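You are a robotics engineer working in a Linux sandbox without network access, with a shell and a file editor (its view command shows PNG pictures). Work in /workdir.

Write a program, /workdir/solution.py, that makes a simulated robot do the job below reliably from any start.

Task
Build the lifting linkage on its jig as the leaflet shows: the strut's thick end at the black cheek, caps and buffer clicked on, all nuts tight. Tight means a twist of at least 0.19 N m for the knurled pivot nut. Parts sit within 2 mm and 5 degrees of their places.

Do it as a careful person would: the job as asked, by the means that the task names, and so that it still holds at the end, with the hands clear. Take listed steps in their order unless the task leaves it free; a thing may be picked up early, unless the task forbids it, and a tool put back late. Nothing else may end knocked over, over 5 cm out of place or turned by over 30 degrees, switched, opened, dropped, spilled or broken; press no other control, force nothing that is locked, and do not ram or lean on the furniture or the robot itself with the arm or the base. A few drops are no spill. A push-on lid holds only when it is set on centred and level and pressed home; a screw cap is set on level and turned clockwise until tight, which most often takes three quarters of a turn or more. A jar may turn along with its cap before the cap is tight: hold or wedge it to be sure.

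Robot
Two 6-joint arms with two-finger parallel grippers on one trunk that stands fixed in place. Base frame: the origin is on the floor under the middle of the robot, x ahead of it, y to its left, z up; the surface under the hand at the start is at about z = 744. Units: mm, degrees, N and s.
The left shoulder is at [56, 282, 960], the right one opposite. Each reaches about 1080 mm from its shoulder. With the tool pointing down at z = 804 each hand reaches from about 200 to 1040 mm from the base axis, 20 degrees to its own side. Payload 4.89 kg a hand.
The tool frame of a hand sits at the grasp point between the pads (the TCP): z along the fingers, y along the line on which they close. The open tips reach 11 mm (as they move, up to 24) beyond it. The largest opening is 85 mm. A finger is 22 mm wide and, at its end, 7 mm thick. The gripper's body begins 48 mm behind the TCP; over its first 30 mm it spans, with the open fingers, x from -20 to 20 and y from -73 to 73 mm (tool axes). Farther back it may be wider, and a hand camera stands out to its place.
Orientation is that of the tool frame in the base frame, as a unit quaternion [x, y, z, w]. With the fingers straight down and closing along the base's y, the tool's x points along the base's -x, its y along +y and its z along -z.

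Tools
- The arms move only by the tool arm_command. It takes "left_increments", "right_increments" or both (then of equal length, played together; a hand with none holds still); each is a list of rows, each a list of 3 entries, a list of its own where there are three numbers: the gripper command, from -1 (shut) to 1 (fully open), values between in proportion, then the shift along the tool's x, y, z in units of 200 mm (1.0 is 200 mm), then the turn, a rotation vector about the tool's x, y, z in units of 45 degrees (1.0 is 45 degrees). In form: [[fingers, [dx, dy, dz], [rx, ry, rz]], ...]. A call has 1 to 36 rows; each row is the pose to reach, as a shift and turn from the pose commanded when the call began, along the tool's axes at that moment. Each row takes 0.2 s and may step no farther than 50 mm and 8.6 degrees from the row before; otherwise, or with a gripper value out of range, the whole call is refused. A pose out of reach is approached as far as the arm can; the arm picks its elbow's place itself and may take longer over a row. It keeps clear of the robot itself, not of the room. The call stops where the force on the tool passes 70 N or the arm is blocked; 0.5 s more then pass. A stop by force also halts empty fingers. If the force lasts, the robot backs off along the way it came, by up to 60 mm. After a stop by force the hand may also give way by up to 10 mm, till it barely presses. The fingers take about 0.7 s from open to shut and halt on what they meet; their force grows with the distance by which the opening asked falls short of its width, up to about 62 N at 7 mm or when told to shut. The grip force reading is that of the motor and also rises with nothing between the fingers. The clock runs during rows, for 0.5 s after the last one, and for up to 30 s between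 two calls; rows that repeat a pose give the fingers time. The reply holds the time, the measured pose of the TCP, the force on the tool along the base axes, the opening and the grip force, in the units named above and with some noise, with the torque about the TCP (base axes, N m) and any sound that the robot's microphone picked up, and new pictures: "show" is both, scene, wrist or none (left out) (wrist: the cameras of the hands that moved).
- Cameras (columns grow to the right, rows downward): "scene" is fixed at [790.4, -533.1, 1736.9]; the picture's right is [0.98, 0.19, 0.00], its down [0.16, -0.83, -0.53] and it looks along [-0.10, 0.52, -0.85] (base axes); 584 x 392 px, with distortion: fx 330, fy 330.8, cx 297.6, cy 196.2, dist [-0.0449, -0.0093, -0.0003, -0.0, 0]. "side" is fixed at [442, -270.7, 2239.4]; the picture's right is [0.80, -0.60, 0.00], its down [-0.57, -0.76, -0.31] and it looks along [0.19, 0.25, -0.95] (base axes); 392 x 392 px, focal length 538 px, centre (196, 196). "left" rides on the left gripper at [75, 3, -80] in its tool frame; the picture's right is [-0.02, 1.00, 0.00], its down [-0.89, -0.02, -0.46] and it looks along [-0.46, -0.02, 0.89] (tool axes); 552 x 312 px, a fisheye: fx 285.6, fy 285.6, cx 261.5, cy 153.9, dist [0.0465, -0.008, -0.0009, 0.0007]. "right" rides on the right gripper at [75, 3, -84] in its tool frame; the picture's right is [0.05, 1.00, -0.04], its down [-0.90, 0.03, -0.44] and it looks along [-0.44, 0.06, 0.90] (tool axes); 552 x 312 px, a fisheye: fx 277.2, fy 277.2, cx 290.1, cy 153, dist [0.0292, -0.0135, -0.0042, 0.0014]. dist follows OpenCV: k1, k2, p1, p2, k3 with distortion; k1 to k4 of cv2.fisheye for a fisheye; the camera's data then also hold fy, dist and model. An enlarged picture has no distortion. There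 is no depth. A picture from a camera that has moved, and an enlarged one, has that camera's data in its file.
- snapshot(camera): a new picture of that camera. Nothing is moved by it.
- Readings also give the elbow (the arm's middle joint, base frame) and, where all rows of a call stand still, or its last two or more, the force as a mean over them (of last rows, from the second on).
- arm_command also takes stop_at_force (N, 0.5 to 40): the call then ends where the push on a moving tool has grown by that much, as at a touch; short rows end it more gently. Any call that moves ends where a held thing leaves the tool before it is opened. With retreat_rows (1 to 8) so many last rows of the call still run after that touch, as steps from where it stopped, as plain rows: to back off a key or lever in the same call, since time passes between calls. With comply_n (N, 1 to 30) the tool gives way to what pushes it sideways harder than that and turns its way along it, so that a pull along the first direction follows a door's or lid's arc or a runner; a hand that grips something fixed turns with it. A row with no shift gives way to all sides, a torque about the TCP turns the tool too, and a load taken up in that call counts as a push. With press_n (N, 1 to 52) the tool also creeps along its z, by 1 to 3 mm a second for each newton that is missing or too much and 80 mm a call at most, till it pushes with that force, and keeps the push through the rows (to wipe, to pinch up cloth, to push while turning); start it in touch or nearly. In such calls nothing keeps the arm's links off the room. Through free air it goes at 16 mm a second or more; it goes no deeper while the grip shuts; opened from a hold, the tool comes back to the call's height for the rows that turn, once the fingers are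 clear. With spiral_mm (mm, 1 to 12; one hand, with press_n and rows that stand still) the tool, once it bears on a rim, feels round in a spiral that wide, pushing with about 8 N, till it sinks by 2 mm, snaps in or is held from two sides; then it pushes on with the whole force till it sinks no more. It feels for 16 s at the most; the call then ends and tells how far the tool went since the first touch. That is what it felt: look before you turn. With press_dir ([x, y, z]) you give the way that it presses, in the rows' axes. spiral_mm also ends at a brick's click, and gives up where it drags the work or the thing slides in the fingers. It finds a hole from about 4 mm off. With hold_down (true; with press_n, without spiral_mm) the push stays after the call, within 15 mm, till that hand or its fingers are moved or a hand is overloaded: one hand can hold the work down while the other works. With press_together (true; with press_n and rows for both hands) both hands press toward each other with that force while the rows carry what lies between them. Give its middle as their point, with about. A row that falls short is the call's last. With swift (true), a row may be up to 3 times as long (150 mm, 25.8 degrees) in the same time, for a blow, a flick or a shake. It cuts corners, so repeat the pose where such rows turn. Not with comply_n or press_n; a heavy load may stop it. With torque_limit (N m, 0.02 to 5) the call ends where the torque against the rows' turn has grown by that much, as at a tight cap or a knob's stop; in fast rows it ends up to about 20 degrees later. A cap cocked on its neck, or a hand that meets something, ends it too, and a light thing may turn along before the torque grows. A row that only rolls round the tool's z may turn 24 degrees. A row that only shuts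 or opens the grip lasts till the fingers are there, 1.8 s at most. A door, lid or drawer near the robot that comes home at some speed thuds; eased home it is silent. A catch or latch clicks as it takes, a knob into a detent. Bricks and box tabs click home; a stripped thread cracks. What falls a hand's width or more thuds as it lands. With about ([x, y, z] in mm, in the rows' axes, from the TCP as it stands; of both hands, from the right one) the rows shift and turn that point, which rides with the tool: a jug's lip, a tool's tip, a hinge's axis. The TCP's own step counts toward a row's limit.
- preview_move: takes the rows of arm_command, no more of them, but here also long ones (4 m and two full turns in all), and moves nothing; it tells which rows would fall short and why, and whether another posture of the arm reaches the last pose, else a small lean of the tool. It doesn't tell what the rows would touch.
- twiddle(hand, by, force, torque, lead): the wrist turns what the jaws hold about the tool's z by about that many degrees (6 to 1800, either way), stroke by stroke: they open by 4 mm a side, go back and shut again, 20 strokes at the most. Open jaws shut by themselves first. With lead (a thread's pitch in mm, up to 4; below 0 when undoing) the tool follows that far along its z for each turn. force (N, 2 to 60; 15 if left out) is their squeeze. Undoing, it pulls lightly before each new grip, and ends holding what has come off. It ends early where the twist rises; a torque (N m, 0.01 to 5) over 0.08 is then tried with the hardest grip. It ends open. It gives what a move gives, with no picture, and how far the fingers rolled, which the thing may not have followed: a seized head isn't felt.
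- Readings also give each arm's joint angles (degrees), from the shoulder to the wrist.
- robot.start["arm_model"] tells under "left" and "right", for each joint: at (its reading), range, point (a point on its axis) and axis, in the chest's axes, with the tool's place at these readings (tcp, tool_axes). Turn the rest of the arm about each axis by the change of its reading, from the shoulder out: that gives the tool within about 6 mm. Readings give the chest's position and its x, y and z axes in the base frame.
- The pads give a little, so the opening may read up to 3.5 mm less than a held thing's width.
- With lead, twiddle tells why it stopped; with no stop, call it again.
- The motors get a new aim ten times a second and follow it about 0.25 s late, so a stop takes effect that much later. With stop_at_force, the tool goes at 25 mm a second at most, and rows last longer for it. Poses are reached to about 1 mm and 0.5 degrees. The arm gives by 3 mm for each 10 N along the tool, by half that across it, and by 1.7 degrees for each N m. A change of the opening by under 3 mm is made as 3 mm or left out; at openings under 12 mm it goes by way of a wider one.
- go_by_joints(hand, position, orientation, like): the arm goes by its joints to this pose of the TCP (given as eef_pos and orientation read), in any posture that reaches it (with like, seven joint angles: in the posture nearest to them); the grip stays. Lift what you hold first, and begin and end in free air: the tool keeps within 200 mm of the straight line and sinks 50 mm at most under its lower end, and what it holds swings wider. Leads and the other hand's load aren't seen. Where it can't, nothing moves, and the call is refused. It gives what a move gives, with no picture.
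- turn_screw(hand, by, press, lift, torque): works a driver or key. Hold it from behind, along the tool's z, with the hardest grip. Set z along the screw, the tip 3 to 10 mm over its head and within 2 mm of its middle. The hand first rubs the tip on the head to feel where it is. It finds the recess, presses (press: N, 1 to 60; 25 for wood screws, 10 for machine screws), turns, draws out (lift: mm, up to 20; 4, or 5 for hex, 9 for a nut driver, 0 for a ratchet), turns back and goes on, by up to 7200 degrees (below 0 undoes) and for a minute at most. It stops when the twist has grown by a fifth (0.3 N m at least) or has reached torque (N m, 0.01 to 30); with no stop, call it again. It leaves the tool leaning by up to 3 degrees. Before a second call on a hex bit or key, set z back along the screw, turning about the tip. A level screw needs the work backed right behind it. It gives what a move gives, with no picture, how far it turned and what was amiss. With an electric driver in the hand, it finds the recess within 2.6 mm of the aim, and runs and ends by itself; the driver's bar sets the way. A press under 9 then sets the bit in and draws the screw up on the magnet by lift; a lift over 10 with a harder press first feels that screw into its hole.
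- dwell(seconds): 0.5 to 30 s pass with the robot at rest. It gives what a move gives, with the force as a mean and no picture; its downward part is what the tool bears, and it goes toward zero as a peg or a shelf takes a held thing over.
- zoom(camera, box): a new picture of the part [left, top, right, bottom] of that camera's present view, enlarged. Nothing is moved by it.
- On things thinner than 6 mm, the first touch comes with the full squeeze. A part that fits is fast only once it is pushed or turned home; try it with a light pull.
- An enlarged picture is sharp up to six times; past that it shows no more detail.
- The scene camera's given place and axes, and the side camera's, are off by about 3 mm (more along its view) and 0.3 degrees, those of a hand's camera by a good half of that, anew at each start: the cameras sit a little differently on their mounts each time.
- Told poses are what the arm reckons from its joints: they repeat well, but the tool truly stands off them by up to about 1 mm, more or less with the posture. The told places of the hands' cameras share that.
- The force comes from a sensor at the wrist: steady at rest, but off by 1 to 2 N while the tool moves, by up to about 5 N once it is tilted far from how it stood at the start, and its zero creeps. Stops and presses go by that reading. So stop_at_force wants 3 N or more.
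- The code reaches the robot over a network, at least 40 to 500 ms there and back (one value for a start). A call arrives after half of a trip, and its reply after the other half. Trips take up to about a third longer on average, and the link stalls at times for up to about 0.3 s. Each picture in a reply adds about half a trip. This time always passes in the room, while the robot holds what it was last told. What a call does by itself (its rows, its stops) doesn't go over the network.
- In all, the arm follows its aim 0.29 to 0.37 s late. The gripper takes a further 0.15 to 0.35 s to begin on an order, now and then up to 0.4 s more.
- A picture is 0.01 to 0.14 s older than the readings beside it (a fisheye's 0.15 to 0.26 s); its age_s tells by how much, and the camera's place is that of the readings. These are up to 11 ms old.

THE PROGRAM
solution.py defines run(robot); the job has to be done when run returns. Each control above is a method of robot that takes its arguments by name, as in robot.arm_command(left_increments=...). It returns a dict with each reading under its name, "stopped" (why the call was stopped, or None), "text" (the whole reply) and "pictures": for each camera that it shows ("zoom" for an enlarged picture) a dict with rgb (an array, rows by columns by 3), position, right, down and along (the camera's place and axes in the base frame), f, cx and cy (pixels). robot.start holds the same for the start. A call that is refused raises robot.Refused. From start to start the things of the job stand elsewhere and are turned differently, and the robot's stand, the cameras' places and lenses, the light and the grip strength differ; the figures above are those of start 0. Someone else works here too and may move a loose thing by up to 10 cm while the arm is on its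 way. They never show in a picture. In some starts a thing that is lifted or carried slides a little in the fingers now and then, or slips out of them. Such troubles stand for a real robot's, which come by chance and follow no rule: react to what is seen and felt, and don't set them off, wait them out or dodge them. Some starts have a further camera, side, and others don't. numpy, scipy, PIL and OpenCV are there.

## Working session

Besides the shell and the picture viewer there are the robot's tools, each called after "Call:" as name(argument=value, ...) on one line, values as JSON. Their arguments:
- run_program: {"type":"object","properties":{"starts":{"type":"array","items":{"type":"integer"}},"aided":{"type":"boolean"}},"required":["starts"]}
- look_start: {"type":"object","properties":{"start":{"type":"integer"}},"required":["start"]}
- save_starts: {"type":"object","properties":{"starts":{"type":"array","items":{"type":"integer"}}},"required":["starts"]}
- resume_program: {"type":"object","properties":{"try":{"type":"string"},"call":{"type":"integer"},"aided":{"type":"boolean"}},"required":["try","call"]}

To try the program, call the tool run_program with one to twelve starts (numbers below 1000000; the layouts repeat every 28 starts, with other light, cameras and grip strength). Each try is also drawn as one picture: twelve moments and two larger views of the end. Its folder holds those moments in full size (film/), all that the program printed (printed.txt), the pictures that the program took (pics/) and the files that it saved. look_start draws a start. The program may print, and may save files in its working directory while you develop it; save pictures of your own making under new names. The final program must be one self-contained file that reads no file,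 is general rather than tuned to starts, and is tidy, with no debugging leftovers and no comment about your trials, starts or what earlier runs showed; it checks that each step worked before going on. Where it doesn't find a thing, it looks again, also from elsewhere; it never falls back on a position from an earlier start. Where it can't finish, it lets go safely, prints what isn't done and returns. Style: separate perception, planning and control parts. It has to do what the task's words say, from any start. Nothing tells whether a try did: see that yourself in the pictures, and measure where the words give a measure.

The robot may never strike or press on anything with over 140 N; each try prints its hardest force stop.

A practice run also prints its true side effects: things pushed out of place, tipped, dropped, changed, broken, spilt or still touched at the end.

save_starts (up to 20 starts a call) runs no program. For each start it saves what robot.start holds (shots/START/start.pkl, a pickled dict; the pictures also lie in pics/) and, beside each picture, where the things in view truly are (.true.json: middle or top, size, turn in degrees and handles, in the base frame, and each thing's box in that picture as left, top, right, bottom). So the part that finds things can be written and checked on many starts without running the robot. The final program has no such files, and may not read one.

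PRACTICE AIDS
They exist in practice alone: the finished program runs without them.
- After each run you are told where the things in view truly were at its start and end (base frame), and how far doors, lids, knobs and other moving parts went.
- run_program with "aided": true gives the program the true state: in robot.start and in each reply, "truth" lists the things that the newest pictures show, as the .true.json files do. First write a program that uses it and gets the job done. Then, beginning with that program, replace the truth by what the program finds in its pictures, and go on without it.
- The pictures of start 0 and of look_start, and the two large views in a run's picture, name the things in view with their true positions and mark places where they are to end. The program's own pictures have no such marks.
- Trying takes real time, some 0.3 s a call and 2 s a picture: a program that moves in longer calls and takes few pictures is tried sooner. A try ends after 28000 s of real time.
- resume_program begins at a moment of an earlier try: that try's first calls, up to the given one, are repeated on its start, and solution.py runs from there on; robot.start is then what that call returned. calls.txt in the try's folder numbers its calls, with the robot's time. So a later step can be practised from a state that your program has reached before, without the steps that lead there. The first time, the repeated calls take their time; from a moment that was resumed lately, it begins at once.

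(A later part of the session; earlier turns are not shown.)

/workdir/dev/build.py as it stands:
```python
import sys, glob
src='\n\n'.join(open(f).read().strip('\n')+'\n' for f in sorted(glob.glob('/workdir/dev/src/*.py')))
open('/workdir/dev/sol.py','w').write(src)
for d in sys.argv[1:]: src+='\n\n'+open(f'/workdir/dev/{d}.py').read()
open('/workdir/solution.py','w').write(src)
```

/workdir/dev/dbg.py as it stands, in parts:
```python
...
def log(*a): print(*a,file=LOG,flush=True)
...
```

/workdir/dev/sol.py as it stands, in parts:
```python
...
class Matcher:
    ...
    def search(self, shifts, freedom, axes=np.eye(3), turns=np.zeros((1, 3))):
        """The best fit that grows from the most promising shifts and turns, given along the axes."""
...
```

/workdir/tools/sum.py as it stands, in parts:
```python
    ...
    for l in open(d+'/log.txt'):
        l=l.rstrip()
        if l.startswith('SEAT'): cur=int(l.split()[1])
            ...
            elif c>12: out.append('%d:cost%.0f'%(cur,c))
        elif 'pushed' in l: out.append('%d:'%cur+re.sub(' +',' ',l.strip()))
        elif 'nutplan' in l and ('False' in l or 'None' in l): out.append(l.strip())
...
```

```bash
cd /workdir && sed -E 's/ arm l rows.* M / /' runs/030_start39/log.txt | cut -c1-150
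```

```text
  #488 [-0.16, -0.44, 0.86] o 27.7 65.0 
  #489 [0.12, -0.46, 0.89] o 27.7 64.8 
  #490 [0.16, 0.26, 0.86] o 27.7 64.7 
  #491 [-0.12, -0.61, 0.95] o 27.7 64.7 
  #492 [0.32, -0.16, 0.92] o 27.7 64.2 
  #493 [-0.12, -0.35, 1.07] o 27.7 64.1 
  #494 [0.0, 0.18, 0.99] o 27.7 64.0 
  #495 [-0.02, 0.64, 1.05] o 27.7 65.3 
  #496 [0.21, -0.19, 1.24] o 27.7 64.4 
  #497 [0.16, -0.37, 1.29] o 27.7 65.5 
  #498 [0.01, -0.55, 1.32] o 27.7 64.0 
  #499 [0.05, -0.65, 1.37] o 27.7 64.5 
  #500 [0.02, 0.63, 1.37] o 27.7 64.7 
  #501 [0.0, -0.28, 1.52] o 27.7 64.5 
  #502 [0.02, -0.4, 1.44] o 27.7 64.2 
  #503 [0.02, -0.01, 1.42] o 28.1 64.6 
  #504 [0.04, -0.24, 1.44] o 28.1 64.9 
  #505 [-0.06, -0.07, 1.42] o 28.1 64.5 
  #506 [0.0, -0.13, 1.38] o 28.1 64.9 
  #507 [0.04, -0.01, 1.33] o 28.1 65.3 
  #508 [-0.05, 0.03, 0.01] o 36.3 0.0 
  #509 [0.04, -0.03, 0.01] o 36.3 0.1 
END real 172 cpu 1 mem 123
```

```bash
cd /workdir/dev && python3 build.py dbg
```

```text
(no output)
```

Call:
run_program(starts=[40,41,42,43,44,45,46])

```text
start 40: the program ran to its end; ended at 1315 s after 683 calls; force stops 0; side effects: none; picture: runs/031_start40/film.png
truly, at the start (base frame, mm): pinned column cheek middle [752.0, 194.0, 767.0], turned -117.0 degrees; outer column cheek middle [771.0, 279.0, 755.0], turned 173.0 degrees; flanged bush middle [549.0, -161.0, 751.0], turned -13.0 degrees; flanged bush middle [514.0, -315.0, 751.0], turned 31.0 degrees; pinned head cheek middle [698.0, -366.0, 767.0], turned -89.0 degrees; outer head cheek middle [635.0, -503.0, 755.0], turned -3.0 degrees; flanged bush middle [883.0, -261.0, 751.0], turned -90.0 degrees; flanged bush middle [510.0, -226.0, 751.0], turned -66.0 degrees; gas strut middle [439.0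, -223.0, 753.0], turned -87.0 degrees; linkage bar middle [543.0, 103.0, 750.0], turned -100.0 degrees; linkage bar middle [631.0, 165.0, 750.0], turned -104.0 degrees; eye cap middle [566.0, 342.0, 743.0], turned 110.0 degrees; knurled pivot nut middle [601.0, 384.0, 745.0], turned 132.0 degrees; knurled pivot nut middle [631.0, -295.0, 745.0], turned -65.0 degrees; eye cap middle [559.0, -317.0, 743.0], turned 175.0 degrees; knurled pivot nut middle [421.0, -406.0, 745.0], turned -177.0 degrees
truly, at the end (base frame, mm): pinned column cheek middle [741.0, 50.0, 777.0], turned -100.0 degrees; outer column cheek middle [741.0, 50.0, 786.0], turned 80.0 degrees; flanged bush middle [783.0, 43.0, 769.0], turned -22.0 degrees; flanged bush middle [653.0, -219.0, 769.0], turned 37.0 degrees; pinned head cheek middle [694.0, -226.0, 777.0], turned -100.0 degrees; outer head cheek middle [694.0, -226.0, 786.0], turned -100.0 degrees; flanged bush middle [735.0, -233.0, 769.0], turned -115.0 degrees; flanged bush middle [700.0, 58.0, 769.0], turned -91.0 degrees; gas strut middle [717.0, -88.0, 768.0], turned -95.0 degrees; linkage bar middle [677.0, -81.0, 771.0], turned -100.0 degrees; linkage bar middle [760.0, -95.0, 771.0], turned -100.0 degrees; eye cap middle [728.0, 34.0, 777.0], turned 19.0 degrees; knurled pivot nut middle [783.0, 43.0, 796.0], turned 117.0 degrees; knurled pivot nut middle [653.0, -219.0, 796.0], turned -159.0 degrees; eye cap middle [707.0, -210.0, 777.0], turned 150.0 degrees; knurled pivot nut middle [735.0, -233.0, 796.0], turned 165.0 degrees

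start 41: the program ran to its end; ended at 1330 s after 638 calls; force stops 0; side effects: none; picture: runs/031_start41/film.png
truly, at the start (base frame, mm): pinned column cheek middle [830.0, 66.0, 766.0], turned 57.0 degrees; outer column cheek middle [888.0, 184.0, 754.0], turned 70.0 degrees; flanged bush middle [635.0, -202.0, 750.0], turned 83.0 degrees; flanged bush middle [638.0, -155.0, 750.0], turned 6.0 degrees; pinned head cheek middle [681.0, -486.0, 766.0], turned 83.0 degrees; outer head cheek middle [712.0, -600.0, 754.0], turned -139.0 degrees; flanged bush middle [557.0, -226.0, 750.0], turned -11.0 degrees; flanged bush middle [561.0, -535.0, 750.0], turned 38.0 degrees; gas strut middle [473.0, -252.0, 747.0], turned 75.0 degrees; linkage bar middle [592.0, 40.0, 749.0], turned -91.0 degrees; linkage bar middle [661.0, 31.0, 749.0], turned -96.0 degrees; eye cap middle [652.0, -664.0, 742.0], turned 126.0 degrees; knurled pivot nut middle [651.0, 270.0, 744.0], turned 171.0 degrees; knurled pivot nut middle [779.0, 259.0, 744.0], turned -111.0 degrees; eye cap middle [501.0, -483.0, 742.0], turned 29.0 degrees; knurled pivot nut middle [457.0, -616.0, 744.0], turned -111.0 degrees
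truly, at the end (base frame, mm): pinned column cheek middle [778.0, -69.0, 776.0], turned -103.0 degrees; outer column cheek middle [778.0, -69.0, 785.0], turned 78.0 degrees; flanged bush middle [820.0, -78.0, 768.0], turned 86.0 degrees; flanged bush middle [737.0, -60.0, 768.0], turned -66.0 degrees; pinned head cheek middle [718.0, -343.0, 776.0], turned -103.0 degrees; outer head cheek middle [718.0, -342.0, 785.0], turned -103.0 degrees; flanged bush middle [759.0, -351.0, 768.0], turned -38.0 degrees; flanged bush middle [677.0, -333.0, 768.0], turned 40.0 degrees; gas strut middle [748.0, -206.0, 767.0], turned -98.0 degrees; linkage bar middle [708.0, -196.0, 770.0], turned -102.0 degrees; linkage bar middle [790.0, -215.0, 770.0], turned -102.0 degrees; eye cap middle [732.0, -327.0, 776.0], turned 84.0 degrees; knurled pivot nut middle [677.0, -333.0, 795.0], turned 141.0 degrees; knurled pivot nut middle [737.0, -60.0, 795.0], turned -114.0 degrees; eye cap middle [765.0, -85.0, 776.0], turned -88.0 degrees; knurled pivot nut middle [759.0, -352.0, 795.0], turned -115.0 degrees

start 42: the program ran to its end; ended at 1294 s after 683 calls; force stops 0; side effects: none; picture: runs/031_start42/film.png
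truly, at the start (base frame, mm): pinned column cheek middle [977.0, -44.0, 763.0], turned 111.0 degrees; outer column cheek middle [785.0, 497.0, 750.0], turned -77.0 degrees; flanged bush middle [641.0, 171.0, 747.0], turned 113.0 degrees; flanged bush middle [680.0, 85.0, 747.0], turned -3.0 degrees; pinned head cheek middle [786.0, 418.0, 763.0], turned -93.0 degrees; outer head cheek middle [882.0, -184.0, 750.0], turned -96.0 degrees; flanged bush middle [540.0, -25.0, 747.0], turned 64.0 degrees; flanged bush middle [714.0, -211.0, 747.0], turned 3.0 degrees; gas strut middle [603.0, -55.0, 754.0], turned -95.0 degrees; linkage bar middle [516.0, 287.0, 745.0], turned -77.0 degrees; linkage bar middle [607.0, 342.0, 745.0], turned -90.0 degrees; eye cap middle [740.0, -272.0, 739.0], turned 72.0 degrees; knurled pivot nut middle [715.0, -108.0, 740.0], turned 81.0 degrees; knurled pivot nut middle [764.0, -88.0, 740.0], turned -90.0 degrees; eye cap middle [445.0, 526.0, 739.0], turned -25.0 degrees; knurled pivot nut middle [468.0, 581.0, 740.0], turned 19.0 degrees
truly, at the end (base frame, mm): pinned column cheek middle [753.0, 283.0, 773.0], turned -79.0 degrees; outer column cheek middle [753.0, 284.0, 782.0], turned -79.0 degrees; flanged bush middle [794.0, 291.0, 765.0], turned 139.0 degrees; flanged bush middle [712.0, 275.0, 765.0], turned -22.0 degrees; pinned head cheek middle [806.0, 8.0, 773.0], turned -79.0 degrees; outer head cheek middle [806.0, 9.0, 782.0], turned -79.0 degrees; flanged bush middle [848.0, 16.0, 765.0], turned 59.0 degrees; flanged bush middle [765.0, 0.0, 765.0], turned -1.0 degrees; gas strut middle [780.0, 146.0, 763.0], turned -74.0 degrees; linkage bar middle [821.0, 154.0, 766.0], turned -79.0 degrees; linkage bar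 middle [739.0, 138.0, 766.0], turned 101.0 degrees; eye cap middle [813.0, 28.0, 773.0], turned 67.0 degrees; knurled pivot nut middle [712.0, 275.0, 792.0], turned 54.0 degrees; knurled pivot nut middle [848.0, 16.0, 792.0], turned -27.0 degrees; eye cap middle [747.0, 264.0, 773.0], turned -105.0 degrees; knurled pivot nut middle [794.0, 291.0, 792.0], turned 10.0 degrees

start 43: the program ran to its end; ended at 1235 s after 654 calls; force stops 1, the hardest at 70 N; side effects: none; picture: runs/031_start43/film.png
truly, at the start (base frame, mm): pinned column cheek middle [830.0, 10.0, 771.0], turned -91.0 degrees; outer column cheek middle [785.0, 156.0, 759.0], turned -43.0 degrees; flanged bush middle [544.0, -525.0, 756.0], turned 153.0 degrees; flanged bush middle [642.0, -301.0, 756.0], turned -93.0 degrees; pinned head cheek middle [730.0, -482.0, 771.0], turned -107.0 degrees; outer head cheek middle [752.0, -608.0, 759.0], turned -40.0 degrees; flanged bush middle [658.0, -551.0, 756.0], turned -21.0 degrees; flanged bush middle [485.0, -514.0, 756.0], turned 163.0 degrees; gas strut middle [552.0, -356.0, 763.0], turned -94.0 degrees; linkage bar middle [636.0, 55.0, 754.0], turned -99.0 degrees; linkage bar middle [690.0, -74.0, 754.0], turned -110.0 degrees; eye cap middle [499.0, -631.0, 748.0], turned -75.0 degrees; knurled pivot nut middle [766.0, 276.0, 749.0], turned 160.0 degrees; knurled pivot nut middle [905.0, 150.0, 749.0], turned 98.0 degrees; eye cap middle [588.0, -521.0, 748.0], turned -30.0 degrees; knurled pivot nut middle [630.0, -426.0, 749.0], turned 159.0 degrees
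truly, at the end (base frame, mm): pinned column cheek middle [814.0, -97.0, 781.0], turned -100.0 degrees; outer column cheek middle [814.0, -97.0, 790.0], turned -100.0 degrees; flanged bush middle [807.0, -381.0, 773.0], turned 143.0 degrees; flanged bush middle [855.0, -105.0, 773.0], turned -59.0 degrees; pinned head cheek middle [766.0, -373.0, 781.0], turned -100.0 degrees; outer head cheek middle [766.0, -373.0, 790.0], turned -100.0 degrees; flanged bush middle [772.0, -90.0, 773.0], turned -46.0 degrees; flanged bush middle [724.0, -366.0, 773.0], turned 169.0 degrees; gas strut middle [790.0, -235.0, 772.0], turned -95.0 degrees; linkage bar middle [749.0, -228.0, 775.0], turned -100.0 degrees; linkage bar middle [832.0, -243.0, 775.0], turned -100.0 degrees; eye cap middle [779.0, -357.0, 781.0], turned -101.0 degrees; knurled pivot nut middle [773.0, -90.0, 800.0], turned 150.0 degrees; knurled pivot nut middle [724.0, -366.0, 800.0], turned 94.0 degrees; eye cap middle [801.0, -113.0, 781.0], turned -116.0 degrees; knurled pivot nut middle [855.0, -105.0, 800.0], turned 136.0 degrees

start 44: the program ran to its end; ended at 1281 s after 666 calls; force stops 0; side effects: none; picture: runs/031_start44/film.png
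truly, at the start (base frame, mm): pinned column cheek middle [812.0, 227.0, 762.0], turned 104.0 degrees; outer column cheek middle [914.0, -419.0, 749.0], turned -29.0 degrees; flanged bush middle [752.0, -72.0, 747.0], turned -86.0 degrees; flanged bush middle [729.0, -189.0, 747.0], turned 43.0 degrees; pinned head cheek middle [970.0, -282.0, 762.0], turned -124.0 degrees; outer head cheek middle [841.0, 380.0, 749.0], turned -72.0 degrees; flanged bush middle [723.0, -274.0, 747.0], turned -49.0 degrees; flanged bush middle [724.0, -518.0, 747.0], turned 150.0 degrees; gas strut middle [652.0, -195.0, 754.0], turned -88.0 degrees; linkage bar middle [602.0, 126.0, 745.0], turned -86.0 degrees; linkage bar middle [686.0, 181.0, 745.0], turned -80.0 degrees; eye cap middle [691.0, -427.0, 739.0], turned -144.0 degrees; knurled pivot nut middle [685.0, 426.0, 740.0], turned -127.0 degrees; knurled pivot nut middle [729.0, 326.0, 740.0], turned 24.0 degrees; eye cap middle [872.0, -343.0, 739.0], turned 163.0 degrees; knurled pivot nut middle [814.0, -371.0, 740.0], turned -117.0 degrees
truly, at the end (base frame, mm): pinned column cheek middle [845.0, 117.0, 772.0], turned -87.0 degrees; outer column cheek middle [845.0, 117.0, 781.0], turned -88.0 degrees; flanged bush middle [887.0, 119.0, 765.0], turned -83.0 degrees; flanged bush middle [804.0, 116.0, 765.0], turned 31.0 degrees; pinned head cheek middle [859.0, -162.0, 772.0], turned -87.0 degrees; outer head cheek middle [859.0, -162.0, 781.0], turned -88.0 degrees; flanged bush middle [901.0, -161.0, 765.0], turned -76.0 degrees; flanged bush middle [817.0, -164.0, 765.0], turned 153.0 degrees; gas strut middle [852.0, -23.0, 763.0], turned -83.0 degrees; linkage bar middle [811.0, -24.0, 766.0], turned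 -87.0 degrees; linkage bar middle [895.0, -21.0, 766.0], turned -87.0 degrees; eye cap middle [868.0, -144.0, 772.0], turned 159.0 degrees; knurled pivot nut middle [803.0, 115.0, 791.0], turned -132.0 degrees; knurled pivot nut middle [887.0, 119.0, 791.0], turned 25.0 degrees; eye cap middle [836.0, 99.0, 772.0], turned 135.0 degrees; knurled pivot nut middle [817.0, -164.0, 791.0], turned -121.0 degrees

start 45: the program ran to its end; ended at 1210 s after 621 calls; force stops 0; side effects: none; picture: runs/031_start45/film.png
truly, at the start (base frame, mm): pinned column cheek middle [897.0, -406.0, 774.0], turned -86.0 degrees; outer column cheek middle [721.0, 265.0, 763.0], turned -46.0 degrees; flanged bush middle [700.0, 118.0, 759.0], turned 106.0 degrees; flanged bush middle [788.0, -441.0, 759.0], turned 94.0 degrees; pinned head cheek middle [803.0, 165.0, 774.0], turned 91.0 degrees; outer head cheek middle [790.0, -532.0, 763.0], turned 48.0 degrees; flanged bush middle [474.0, -329.0, 759.0], turned 134.0 degrees; flanged bush middle [463.0, -387.0, 759.0], turned -61.0 degrees; gas strut middle [528.0, -276.0, 760.0], turned -100.0 degrees; linkage bar middle [529.0, 85.0, 757.0], turned 95.0 degrees; linkage bar middle [624.0, 5.0, 757.0], turned 94.0 degrees; eye cap middle [522.0, 306.0, 751.0], turned 45.0 degrees; knurled pivot nut middle [596.0, -328.0, 752.0], turned -68.0 degrees; knurled pivot nut middle [633.0, -298.0, 752.0], turned -162.0 degrees; eye cap middle [621.0, 355.0, 751.0], turned -97.0 degrees; knurled pivot nut middle [494.0, -525.0, 752.0], turned -32.0 degrees
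truly, at the end (base frame, mm): pinned column cheek middle [749.0, 23.0, 784.0], turned -93.0 degrees; outer column cheek middle [750.0, 23.0, 793.0], turned -93.0 degrees; flanged bush middle [791.0, 21.0, 777.0], turned 103.0 degrees; flanged bush middle [779.0, -259.0, 777.0], turned 47.0 degrees; pinned head cheek middle [737.0, -257.0, 784.0], turned -93.0 degrees; outer head cheek middle [737.0, -257.0, 793.0], turned 87.0 degrees; flanged bush middle [707.0, 25.0, 777.0], turned 103.0 degrees; flanged bush middle [695.0, -255.0, 777.0], turned -63.0 degrees; gas strut middle [744.0, -117.0, 775.0], turned -88.0 degrees; linkage bar middle [702.0, -115.0, 778.0], turned -92.0 degrees; linkage bar middle [786.0, -119.0, 778.0], turned -92.0 degrees; eye cap middle [738.0, 5.0, 784.0], turned -33.0 degrees; knurled pivot nut middle [791.0, 21.0, 803.0], turned -110.0 degrees; knurled pivot nut middle [779.0, -259.0, 803.0], turned -170.0 degrees; eye cap middle [748.0, -239.0, 784.0], turned -131.0 degrees; knurled pivot nut middle [695.0, -255.0, 803.0], turned -43.0 degrees

start 46: the program ran to its end; ended at 1310 s after 645 calls; force stops 0; side effects: none; picture: runs/031_start46/film.png
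truly, at the start (base frame, mm): pinned column cheek middle [794.0, -501.0, 772.0], turned -18.0 degrees; outer column cheek middle [865.0, 141.0, 760.0], turned -116.0 degrees; flanged bush middle [588.0, -169.0, 757.0], turned -119.0 degrees; flanged bush middle [596.0, -117.0, 757.0], turned 131.0 degrees; pinned head cheek middle [899.0, 42.0, 772.0], turned -65.0 degrees; outer head cheek middle [776.0, -598.0, 760.0], turned -83.0 degrees; flanged bush middle [691.0, -473.0, 757.0], turned 123.0 degrees; flanged bush middle [620.0, -554.0, 757.0], turned 2.0 degrees; gas strut middle [624.0, -357.0, 764.0], turned -103.0 degrees; linkage bar middle [653.0, -23.0, 755.0], turned -94.0 degrees; linkage bar middle [726.0, -221.0, 755.0], turned 88.0 degrees; eye cap middle [704.0, -632.0, 749.0], turned 145.0 degrees; knurled pivot nut middle [697.0, 310.0, 750.0], turned -120.0 degrees; knurled pivot nut middle [683.0, -535.0, 750.0], turned -176.0 degrees; eye cap middle [709.0, 184.0, 749.0], turned -169.0 degrees; knurled pivot nut middle [714.0, -416.0, 750.0], turned 49.0 degrees
truly, at the end (base frame, mm): pinned column cheek middle [874.0, -88.0, 782.0], turned -100.0 degrees; outer column cheek middle [875.0, -88.0, 792.0], turned -100.0 degrees; flanged bush middle [833.0, -81.0, 775.0], turned -144.0 degrees; flanged bush middle [916.0, -95.0, 775.0], turned 137.0 degrees; pinned head cheek middle [827.0, -364.0, 782.0], turned -100.0 degrees; outer head cheek middle [827.0, -364.0, 792.0], turned -100.0 degrees; flanged bush middle [869.0, -371.0, 775.0], turned 83.0 degrees; flanged bush middle [786.0, -357.0, 775.0], turned 8.0 degrees; gas strut middle [851.0, -226.0, 773.0], turned -95.0 degrees; linkage bar middle [810.0, -219.0, 776.0],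 turned -100.0 degrees; linkage bar middle [893.0, -233.0, 776.0], turned 80.0 degrees; eye cap middle [840.0, -348.0, 782.0], turned 105.0 degrees; knurled pivot nut middle [786.0, -357.0, 802.0], turned -164.0 degrees; knurled pivot nut middle [833.0, -81.0, 802.0], turned -176.0 degrees; eye cap middle [861.0, -104.0, 782.0], turned 106.0 degrees; knurled pivot nut middle [916.0, -95.0, 802.0], turned 50.0 degrees
```

```bash
cd /workdir && cat > tools/tw.py <<'EOF'
import sys,glob,re
for d in sorted(glob.glob('/workdir/runs/'+sys.argv[1]+'_*')):
    out=[];t=None;g=0
    for l in open(d+'/log.txt'):
        if l.startswith('   probe'): t=l.split()[1]; g=re.search(r' o [-\d.]+ ([-\d.]+)',prev)[1]
        elif l.startswith(('SEAT','END')) and t: out.append(t); t=None
        prev=l
    print(d.split('_')[-1],'grip',g,*out,end='; ')
print()
EOF
sed -i "s/elif 'pushed' in l: out/elif 'pushed' in l and max([abs(float(x)) for x in re.findall(r'-?[0-9.]+',l)]+[0])>1.2: out/" tools/sum.py; python3 tools/sum.py 031 | cut -c1-900; python3 tools/tw.py 031
```

```text
031_start40 2:slid F39 0.73>0.64 [ 2.4 -0.07 -2.48] [ 0.04 0.41 -0.02]; 10:pushed [ 2.25 -0.08]; 11:slid F152 0.79>0.69 [-0. -0.03 0. ] [-0. -0.07 0.01]; 11:pushed [ 1.85 -0.18]; 12:SLIP; 12:IF162 0.83 n558 t6 z0.5; END real 2522 cpu 80 mem 514
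031_start41 0:cost13; 11:slid F148 0.76>0.64 [-0. 0.04 0. ] [ 0.01 -0.29 0.04]; 11:slid F150 0.76>0.65 [-0. -0.03 0. ] [ 0.01 -0.12 -0. ]; 11:pushed [ 2.24 -0.06]; END real 2799 cpu 73 mem 514
031_start42 0:cost31; 1:moved; 1:IF15 0.74 n1132 t0 z-0.5; 10:pushed [ 2.01 -0.39]; 11:slid F151 0.91>0.73 [0. 0.54 0. ] [ 0.01 -0.33 0.06]; 11:pushed [ 1.91 -0.19]; END real 2833 cpu 82 mem 514
031_start43 1:slid F18 0.71>0.62 [-0.09 0.13 -0.56] [ 0.01 -0.09 -0.05]; 1:slid F20 0.70>0.61 [ 0.4 -0.02 -0.59] [ 0.07 0.01 -0.02]; 6:moved; 6:IF84 0.73 n562 t0 z-0.7; 10:#315 stops so far: 1, the hardest at 70 N | stopped in row 5 (right hand): the force on the tool passed its limit a; 10:#316 stops so far: 1, the hardest at 70 N; 10:#317 stops so far: 1, the hardest at 70 N; 11:#318 stops so far: 1, the hardest at 70 N; 11:#321 stops so far: 1, the hardest at 70 N; 11:#324 stops so far: 1, the hardest at 70 N; 11:#327 stops so far: 1, the hardest at 70 N; 11:#328 stops so far: 1, the hardest at 70 N; 11:#331 stops so far: 1, the hardest at 70 N; 11:#334 stops so far: 1, the hardest at 70 N; 11:slid F155 0.68>0.60 [0. 0.75 0. ] [ 0.03 -1.65 0.32]; 11:#339 stops so far: 1, the hardest at 70 N; 11:#340 stops so far: 1, the hardest at 70 N; 11:#341 stops so far: 1, the hardest at 70 N; 11
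031_start44 3:slid F48 0.63>0.52 [-1.9 -0.45 2.91] [-0.07 -1.7 0. ]; 3:slid F50 0.68>0.55 [-2.05 -0.4 3.08] [-0.04 -1.62 0. ]; 10:pushed [3.21 0.05]; 11:slid F148 0.67>0.57 [-0. -0.55 0. ] [-0.03 -0.44 -0.04]; 11:pushed [8.01 0.85]; 13:stop(outer,14); END real 2397 cpu 71 mem 505
031_start45 1:cost18; END real 2450 cpu 76 mem 511
031_start46 10:pushed [ 1.98 -0.22]; 11:pushed [3.68 0.08]; END real 3107 cpu 71 mem 504
start40 grip 62.9 0.38 0.41 0.48 0.54; start41 grip 53.8 0.37 0.37 0.37 0.31; start42 grip 93.8 0.33 0.39 0.47 0.36; start43 grip 52.6 0.62 0.76 0.67 0.71; start44 grip 91.1 0.33 0.39 0.47 0.32; start45 grip 53.7 0.49 0.44 0.37 0.51; start46 grip 35.7 0.33 0.35 0.30 0.31; 
```

```bash
cd /workdir && sed -i "s/l=l.rstrip()/l=re.sub(r' stops so far: \\\\d+, the hardest at \\\\d+ N','',l.rstrip())/" tools/sum.py; for r in 027_start32 031_start43; do n=$(grep -n "stops so far" runs/$r/log.txt | head -1 | cut -d: -f1); sed -n "$((n-24)),$((n+2))p" runs/$r/log.txt | grep -v "^   F\|gap" | sed -E "s/ arm//; s/, .press_dir.: \[[^]]*\]//; s/ M \[[^]]*\]//" | cut -c1-150; echo; done
```

```text
  #185 r rows 5  t 334.0 r1 p [521.2, -417.4, 792.9] F [-0.4, 0.2, 0.0] o 26.0 0.1 
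  #187 r rows 6 {'stop_at_force': 6.0} t 336.0 r1 p [521.6, -417.5, 771.3] F [-0.5, 0.3, 0.2] o 26.0 0.0 
  #188 r rows 2  t 337.7 r1 p [521.6, -417.6, 771.3] F [-0.6, 0.2, 0.3] o 18.5 65.8 
  #190 r rows 5  t 339.5 r1 p [521.9, -417.4, 796.7] F [-0.3, 0.4, -0.4] o 18.5 65.8 
  #192 r rows 35  t 347.5 r6 p [761.4, 92.6, 835.6] F [-0.4, 0.4, -0.4] o 18.5 65.9 
  #195 r rows 5  t 349.4 r2 p [763.4, 91.9, 801.0] F [-1.0, 0.1, 0.1] o 18.5 65.7 
  #196 r rows 3  t 350.7 r1 p [763.7, 90.7, 801.1] F [-0.8, 0.1, 0.2] o 18.5 65.3 
  #197 r rows 3  t 352.0 r1 p [764.0, 91.4, 800.5] F [-0.5, 0.1, -0.5] o 18.5 65.4 
  #198 r rows 4 {'stop_at_force': 8.0} t 353.4 r2 p [763.8, 91.7, 797.2] F [-1.4, 0.5, 0.6] o 18.5 65.7 stopped in row 4 (right hand): the force on th
  #199 r rows 10 {'press_n': 52.0} t 356.1 r4 p [763.8, 92.0, 796.9] F [-13.8, -5.3, 50.8] o 18.5 65.7 
  #200 r rows 10 {'press_n': 52.0} t 358.8 r4 p [764.6, 92.3, 795.7] F [-10.7, -4.1, 50.2] o 18.5 65.8 
  #201 r rows 9 {'press_n': 52.0} t 360.4 r2 p [764.0, 92.2, 787.8] F [-4.3, -0.6, 0.8] o 18.9 65.4 heard: snap | stops so far: 1, the hardest at 89 N
  #202 r rows 4 {'press_n': 2.0} t 361.9 r2 p [764.0, 92.2, 787.7] F [-4.3, -1.2, 1.3] o 18.9 65.8 stops so far: 1, the hardest at 89 N

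  #293 r rows 15  t 474.3 r4 p [831.5, -243.2, 860.0] F [0.2, 0.8, -5.9] o 26.0 52.8 
  #298 r rows 5  t 476.7 r2 p [830.6, -242.2, 816.8] F [0.4, 0.4, -5.6] o 26.0 53.0 
  #299 r rows 3  t 478.0 r1 p [831.8, -243.1, 817.2] F [-0.1, 0.3, -5.7] o 26.0 52.7 
  #300 r rows 3  t 479.4 r1 p [831.7, -243.3, 816.0] F [-0.3, 0.9, -5.8] o 26.0 52.2 
  #301 r rows 7 {'stop_at_force': 8.0} t 480.9 r3 p [831.9, -243.2, 809.5] F [0.2, 0.9, -5.2] o 26.0 52.9 stopped in row 4 (right hand): the force on 
  #302 r rows 15 {'press_n': 52.0} t 484.6 r12 p [832.6, -242.6, 794.5] F [-8.3, -0.7, 45.1] o 26.0 52.4 
  #303 r rows 7 {'press_n': 52.0} t 486.8 r8 p [832.8, -243.0, 793.9] F [-9.0, -0.3, 46.3] o 26.0 53.1 
  #304 r rows 7 {'press_n': 52.0} t 489.0 r7 p [832.9, -243.0, 793.8] F [-8.7, -0.4, 46.1] o 26.0 52.1 
  #305 r rows 4 {'press_n': 2.0} t 490.5 r4 p [831.9, -242.9, 793.9] F [2.5, 1.4, -0.2] o 26.0 53.1 
  #306 r rows 2  t 492.9 r4 p [831.9, -243.0, 793.9] F [0.2, 1.6, -0.4] o 32.4 0.0 
  #307 r rows 5  t 494.7 r1 p [831.5, -244.1, 827.6] F [-0.5, 1.0, -0.9] o 32.4 0.2 
  #308 r rows 7  t 497.0 r2 p [851.7, -125.5, 844.2] F [0.1, 0.2, -0.7] o 0.0 42.3 
  #309 r rows 9 {'stop_at_force': 6.0} t 499.5 r2 p [851.7, -126.4, 810.5] F [-0.3, 0.6, 1.8] o 0.0 42.9 
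  #310 r rows 6 {'press_n': 52.0} t 501.5 r6 p [852.3, -125.9, 810.2] F [-9.1, 0.6, 50.1] o 0.0 42.8 
  #311 r rows 4 {'press_n': 2.0} t 503.1 r6 p [851.9, -126.5, 810.6] F [1.1, 2.1, 4.2] o 0.0 43.1 
  #312 r rows 5  t 504.8 r3 p [851.6, -126.8, 854.0] F [0.3, 1.3, -0.7] o 0.0 42.6 
  #313 r rows 10  t 507.7 r2 p [811.0, -359.2, 844.4] F [0.4, 1.5, -0.5] o 0.0 43.2 
  #314 r rows 9 {'stop_at_force': 6.0} t 510.5 r4 p [810.9, -359.0, 813.9] F [0.8, 1.0, 0.1] o 0.0 42.3 stopped in row 9 (right hand): the force on th
  #315 r rows 7 {'press_n': 52.0} t 512.0 r6 p [811.8, -359.3, 810.2] F [-2.4, 0.7, 3.7] o 0.0 42.6 stops so far: 1, the hardest at 70 N | stopped in 
  #316 r rows 4 {'press_n': 2.0} t 513.6 r6 p [812.2, -359.3, 810.2] F [-1.2, 0.9, 2.1] o 0.0 42.4 stops so far: 1, the hardest at 70 N
  #317 r rows 5  t 515.4 r3 p [811.8, -359.0, 854.4] F [0.1, 0.6, -0.5] o 0.0 42.5 stops so far: 1, the hardest at 70 N
```

```bash
cd /workdir && cat > /tmp/s.py <<'EOF'
import glob,re
for d in sorted(glob.glob('/workdir/runs/0[23][1357]_*')):
    cur=-1; o={}
    for l in open(d+'/log.txt'):
        if l.startswith('SEAT'): cur=int(l.split()[1])
        elif cur in (3,4,5):
            if "'press_n': 52" in l: o[cur]=o.get(cur,'')+('S' if 'snap' in l else 'p')
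            elif 'snap' in l: o[cur]=o.get(cur,'')+'s'
            elif 'spiral' in l: o[cur]=o.get(cur,'')+'@'
            elif "'stop_at_force': 8" in l: o[cur]=o.get(cur,'')+'.'
    print(d.split('start')[1]+':'+','.join(o.values()),end='  ')
EOF
python3 /tmp/s.py
```

```text
10:.S,.S,.pS  12:.S,.S,.pS  13:.S,.S,.S  18:.S,.S,.S  19:.S,.S,.ppS  2:.S,sp,.S  8:.S,sp,.S  1:.S,.S,.S  11:.S,.S,sp  13:.S,.S,.S  18:.S,.S,.S  4:.S,.S,.S  5:  6:sp,sp,.S  17:.S,sp,.S  29:.S,.S,.S  31:.pS,.S,.S  33:  36:sp,.S,.Sp  38:.S,sps,sps  5:.S,.S,.S  30:.S,.S,sp  32:.S,.S,.ppS  33:.S,.S,.S  34:.pp,.S  35:.S,.S,.S  37:.pS,.pS,.pS  39:.S,sp,.pp.Sp  40:.S,.S,.S  41:.pS,.pS,.S  42:sp,.S,.Sp  43:.S,.S,.S  44:.S,.S,.S  45:.S,.S,.S  46:sp,.S,.pS  
```

```bash
cd /workdir && for r in 027_start39:5 021_start19:5 027_start37:5 027_start34:3; do k=${r#*:}; sed -n "/^SEAT $k /,/^SEAT $((k+1)) /p" runs/${r%:*}/log.txt | sed -n "/stop_at_force.: 8/,\$p" | sed -E "s/ arm//; s/, .press_dir.: \[[^]]*\]//; s/ M \[[^]]*\]//; s/ t [0-9.]+ r[0-9]+//" | uniq | cut -c1-125 | head -19; echo; done
```

```text
  #207 l rows 4 {'stop_at_force': 8.0} p [766.4, 249.4, 798.4] F [-0.5, -0.5, 0.6] o 18.8 64.5 stopped in row 4 (left hand): 
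   gap 8.45
  #208 l rows 10 {'press_n': 52.0} p [766.4, 249.2, 798.1] F [-14.9, 2.1, 52.6] o 18.8 64.1 
  #209 l rows 10 {'press_n': 52.0} p [766.3, 249.3, 798.0] F [-14.2, 2.0, 50.7] o 18.8 64.7 
  #210 l rows 4 {'press_n': 2.0} p [766.2, 249.5, 798.1] F [-1.0, -2.5, 2.3] o 18.8 64.9 
   gap 8.15
  #211 l rows 5  p [766.0, 249.9, 826.8] F [-0.5, -0.3, -0.9] o 18.8 64.5 
   F81 check_hold sup 0.71 n 105 [-0.06 -0.06  0.  ] [0.16 0.25 0.  ]
   F82 check_hold sup 0.72 n 105 [-0.39 -0.06  0.47] [0.15 0.54 0.  ]
   F83 locate_jig sup 0.58 n 493 [-0.13  0.21  0.  ] [0.   0.   0.02]
  #214 l rows 4  p [765.9, 250.1, 801.7] F [-0.7, -0.3, -0.3] o 18.8 65.1 
  #215 l rows 3  p [766.0, 250.2, 801.7] F [-1.0, 0.0, -0.4] o 18.8 64.4 
  #216 l rows 3  p [765.0, 250.2, 801.6] F [-1.1, 0.4, -0.2] o 18.8 64.9 
   gap 11.65
  #217 l rows 4 {'stop_at_force': 8.0} p [765.5, 250.2, 791.8] F [-1.8, -2.1, 5.5] o 18.8 64.6 
   gap 1.85
  #218 l rows 6 {'press_n': 52.0} p [765.1, 249.8, 790.6] F [-15.6, -0.2, 51.3] o 18.8 64.7 heard: snap
  #219 l rows 6 {'press_n': 52.0} p [765.1, 249.7, 790.6] F [-16.9, 0.1, 53.2] o 18.8 64.4 
  #220 l rows 4 {'press_n': 2.0} p [765.1, 249.9, 790.7] F [-1.1, -2.3, 2.2] o 18.8 65.2 

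  #184 l rows 4 {'stop_at_force': 8.0} p [743.2, 77.2, 789.4] F [0.4, 0.2, 1.6] o 18.3 95.6 stopped in row 4 (left hand): the
   gap 1.64
  #185 l rows 6 {'press_n': 52.0} p [743.4, 76.9, 788.7] F [-15.0, 6.4, 52.6] o 18.9 95.6 
  #186 l rows 6 {'press_n': 52.0} p [743.4, 76.8, 788.7] F [-14.4, 6.1, 50.7] o 18.9 95.4 
  #187 l rows 4 {'press_n': 2.0} p [743.5, 76.8, 789.2] F [-0.3, 0.2, 3.0] o 18.3 95.7 
   gap 1.44
  #188 l rows 2  p [743.4, 76.8, 788.2] F [-0.2, 0.2, 0.4] o 26.4 0.0 
  #189 l rows 5  p [742.8, 77.6, 823.7] F [0.2, 0.1, -0.4] o 26.4 0.2 
  #190 l rows 10  p [743.4, 76.6, 823.6] F [0.3, 0.0, 0.6] o 0.0 71.0 
  #191 l rows 6 {'stop_at_force': 6.0} p [743.4, 77.0, 804.4] F [0.2, 0.2, 0.9] o 0.0 69.5 stopped in row 6 (left hand): the 
  #192 l rows 6 {'press_n': 52.0} p [743.1, 77.1, 802.8] F [-14.1, 6.2, 50.7] o 0.0 85.7 heard: snap
  #193 l rows 4 {'press_n': 2.0} p [743.1, 77.1, 803.3] F [-1.0, 0.6, 2.8] o 0.0 85.4 
  #194 l rows 5  p [743.2, 77.2, 847.4] F [0.2, 0.3, -0.5] o 0.0 69.5 
   pushed [0.58]
SEAT 6 flanged bush on the rear column pin call 194 cpu 48 {'snapshot': 1, 'arm_command': 226, 'zoom': 58} t= 366.1

  #211 l rows 4 {'stop_at_force': 8.0} p [812.8, 66.3, 786.0] F [-1.3, -0.3, 5.9] o 18.8 33.2 
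   gap 1.57
  #212 l rows 6 {'press_n': 52.0} p [813.4, 66.4, 778.9] F [-11.6, 4.6, 49.9] o 18.8 32.5 
  #213 l rows 4 {'press_n': 2.0} p [813.2, 66.6, 779.1] F [0.5, -0.6, 3.6] o 18.8 32.6 
   gap -5.33
  #214 l rows 2  p [812.8, 66.8, 778.6] F [-0.1, -0.2, 3.1] o 26.0 0.2 
  #215 l rows 5  p [812.9, 66.8, 812.2] F [0.0, -0.2, 0.1] o 26.0 0.0 
  #216 l rows 10  p [812.0, 66.8, 819.1] F [-0.6, 0.1, -0.2] o 0.0 26.4 
  #217 l rows 6 {'stop_at_force': 6.0} p [812.3, 66.5, 800.0] F [-0.2, 0.3, 1.1] o 0.0 25.6 stopped in row 6 (left hand): the
  #218 l rows 6 {'press_n': 52.0} p [812.6, 66.2, 798.3] F [-15.1, 5.9, 50.3] o 0.0 22.9 heard: snap
  #219 l rows 4 {'press_n': 2.0} p [812.6, 66.3, 798.8] F [-0.9, 0.1, 2.8] o 0.0 23.2 
  #220 l rows 5  p [812.1, 66.6, 842.6] F [0.0, 0.3, 0.1] o 0.0 26.6 
   pushed [0.47]
SEAT 6 flanged bush on the rear column pin call 220 cpu 44 {'snapshot': 2, 'arm_command': 264, 'zoom': 65} t= 413.5

  #153 r rows 3 {'stop_at_force': 8.0} p [861.2, -8.5, 807.9] F [-0.4, 0.1, 5.6] o 15.1 49.3 
   gap 0.99
  #154 r rows 6 {'press_n': 52.0} p [861.7, -8.2, 803.6] F [-9.8, -1.3, 44.7] o 15.1 48.6 
  #155 r rows 4 {'press_n': 2.0} p [861.4, -8.6, 803.9] F [0.3, 1.7, 4.0] o 15.1 49.2 
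   gap -3.01
  #156 r rows 2  p [860.6, -8.5, 802.1] F [0.1, 0.4, 0.9] o 22.4 0.1 
  #157 r rows 5  p [860.4, -8.6, 837.3] F [-0.4, 0.8, -0.3] o 22.4 0.0 
  #158 r rows 13  p [860.2, -8.2, 832.9] F [0.0, 0.3, 0.8] o 0.0 35.2 
  #159 r rows 5 {'stop_at_force': 6.0} p [859.2, -8.5, 814.8] F [0.4, -0.1, 3.4] o 0.0 39.0 
  #160 r rows 6 {'press_n': 52.0} p [859.6, -8.0, 812.5] F [-12.4, -5.7, 49.4] o 0.0 39.0 
  #161 r rows 4 {'press_n': 2.0} p [859.6, -7.9, 814.4] F [-0.5, -0.3, 7.3] o 0.0 38.5 
  #162 r rows 5  p [859.2, -8.1, 855.8] F [0.9, 1.1, -0.4] o 0.0 36.1 
   pushed [0.02]
SEAT 4 eye cap on the head stud call 162 cpu 44 {'snapshot': 1, 'arm_command': 189, 'zoom': 50} t= 288.5
```

```bash
cd /workdir && ls dev/src && wc -l dev/src/* && cat dev/build.py && grep -n "log(" dev/src/*
```

```text
10_geometry.py
20_models.py
30_perception.py
35_survey.py
37_scene.py
40_reach.py
45_planner.py
50_control.py
55_fitter.py
60_job.py
   191 dev/src/10_geometry.py
   279 dev/src/20_models.py
   308 dev/src/30_perception.py
   129 dev/src/35_survey.py
   177 dev/src/37_scene.py
    90 dev/src/40_reach.py
   279 dev/src/45_planner.py
   124 dev/src/50_control.py
   296 dev/src/55_fitter.py
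   231 dev/src/60_job.py
  2104 total
import sys, glob
src='\n\n'.join(open(f).read().strip('\n')+'\n' for f in sorted(glob.glob('/workdir/dev/src/*.py')))
open('/workdir/dev/sol.py','w').write(src)
for d in sys.argv[1:]: src+='\n\n'+open(f'/workdir/dev/{d}.py').read()
open('/workdir/solution.py','w').write(src)
dev/src/35_survey.py:106:        shades = np.log(np.float32(cv2.medianBlur(np.uint8(np.clip(200 * total / count, 1, 255)), 7)))
dev/src/37_scene.py:96:        log('   INSPECT', kind.name, place_of(part.pose).round(), 'sup %.2f n %d tilt %.0f z %.1f'%(fit.support, fit.seen, tilt_of(fit.pose), part.points[:,2].min()-self.bench), self.is_new(part), self.misfit(part)<3.5, kind.is_round or colours_agree(views, kind, part.pose))
dev/src/55_fitter.py:232:            log('   stroke', round(gap,1), first, last, '%.2f'%idle)
dev/src/55_fitter.py:237:                log('   probe %.2f'%twist)
dev/src/60_job.py:115:            log('   KNOCKED', other.kind.name, other.middle.round())
dev/src/60_job.py:177:            log('   pushed', np.array(gaps))
```

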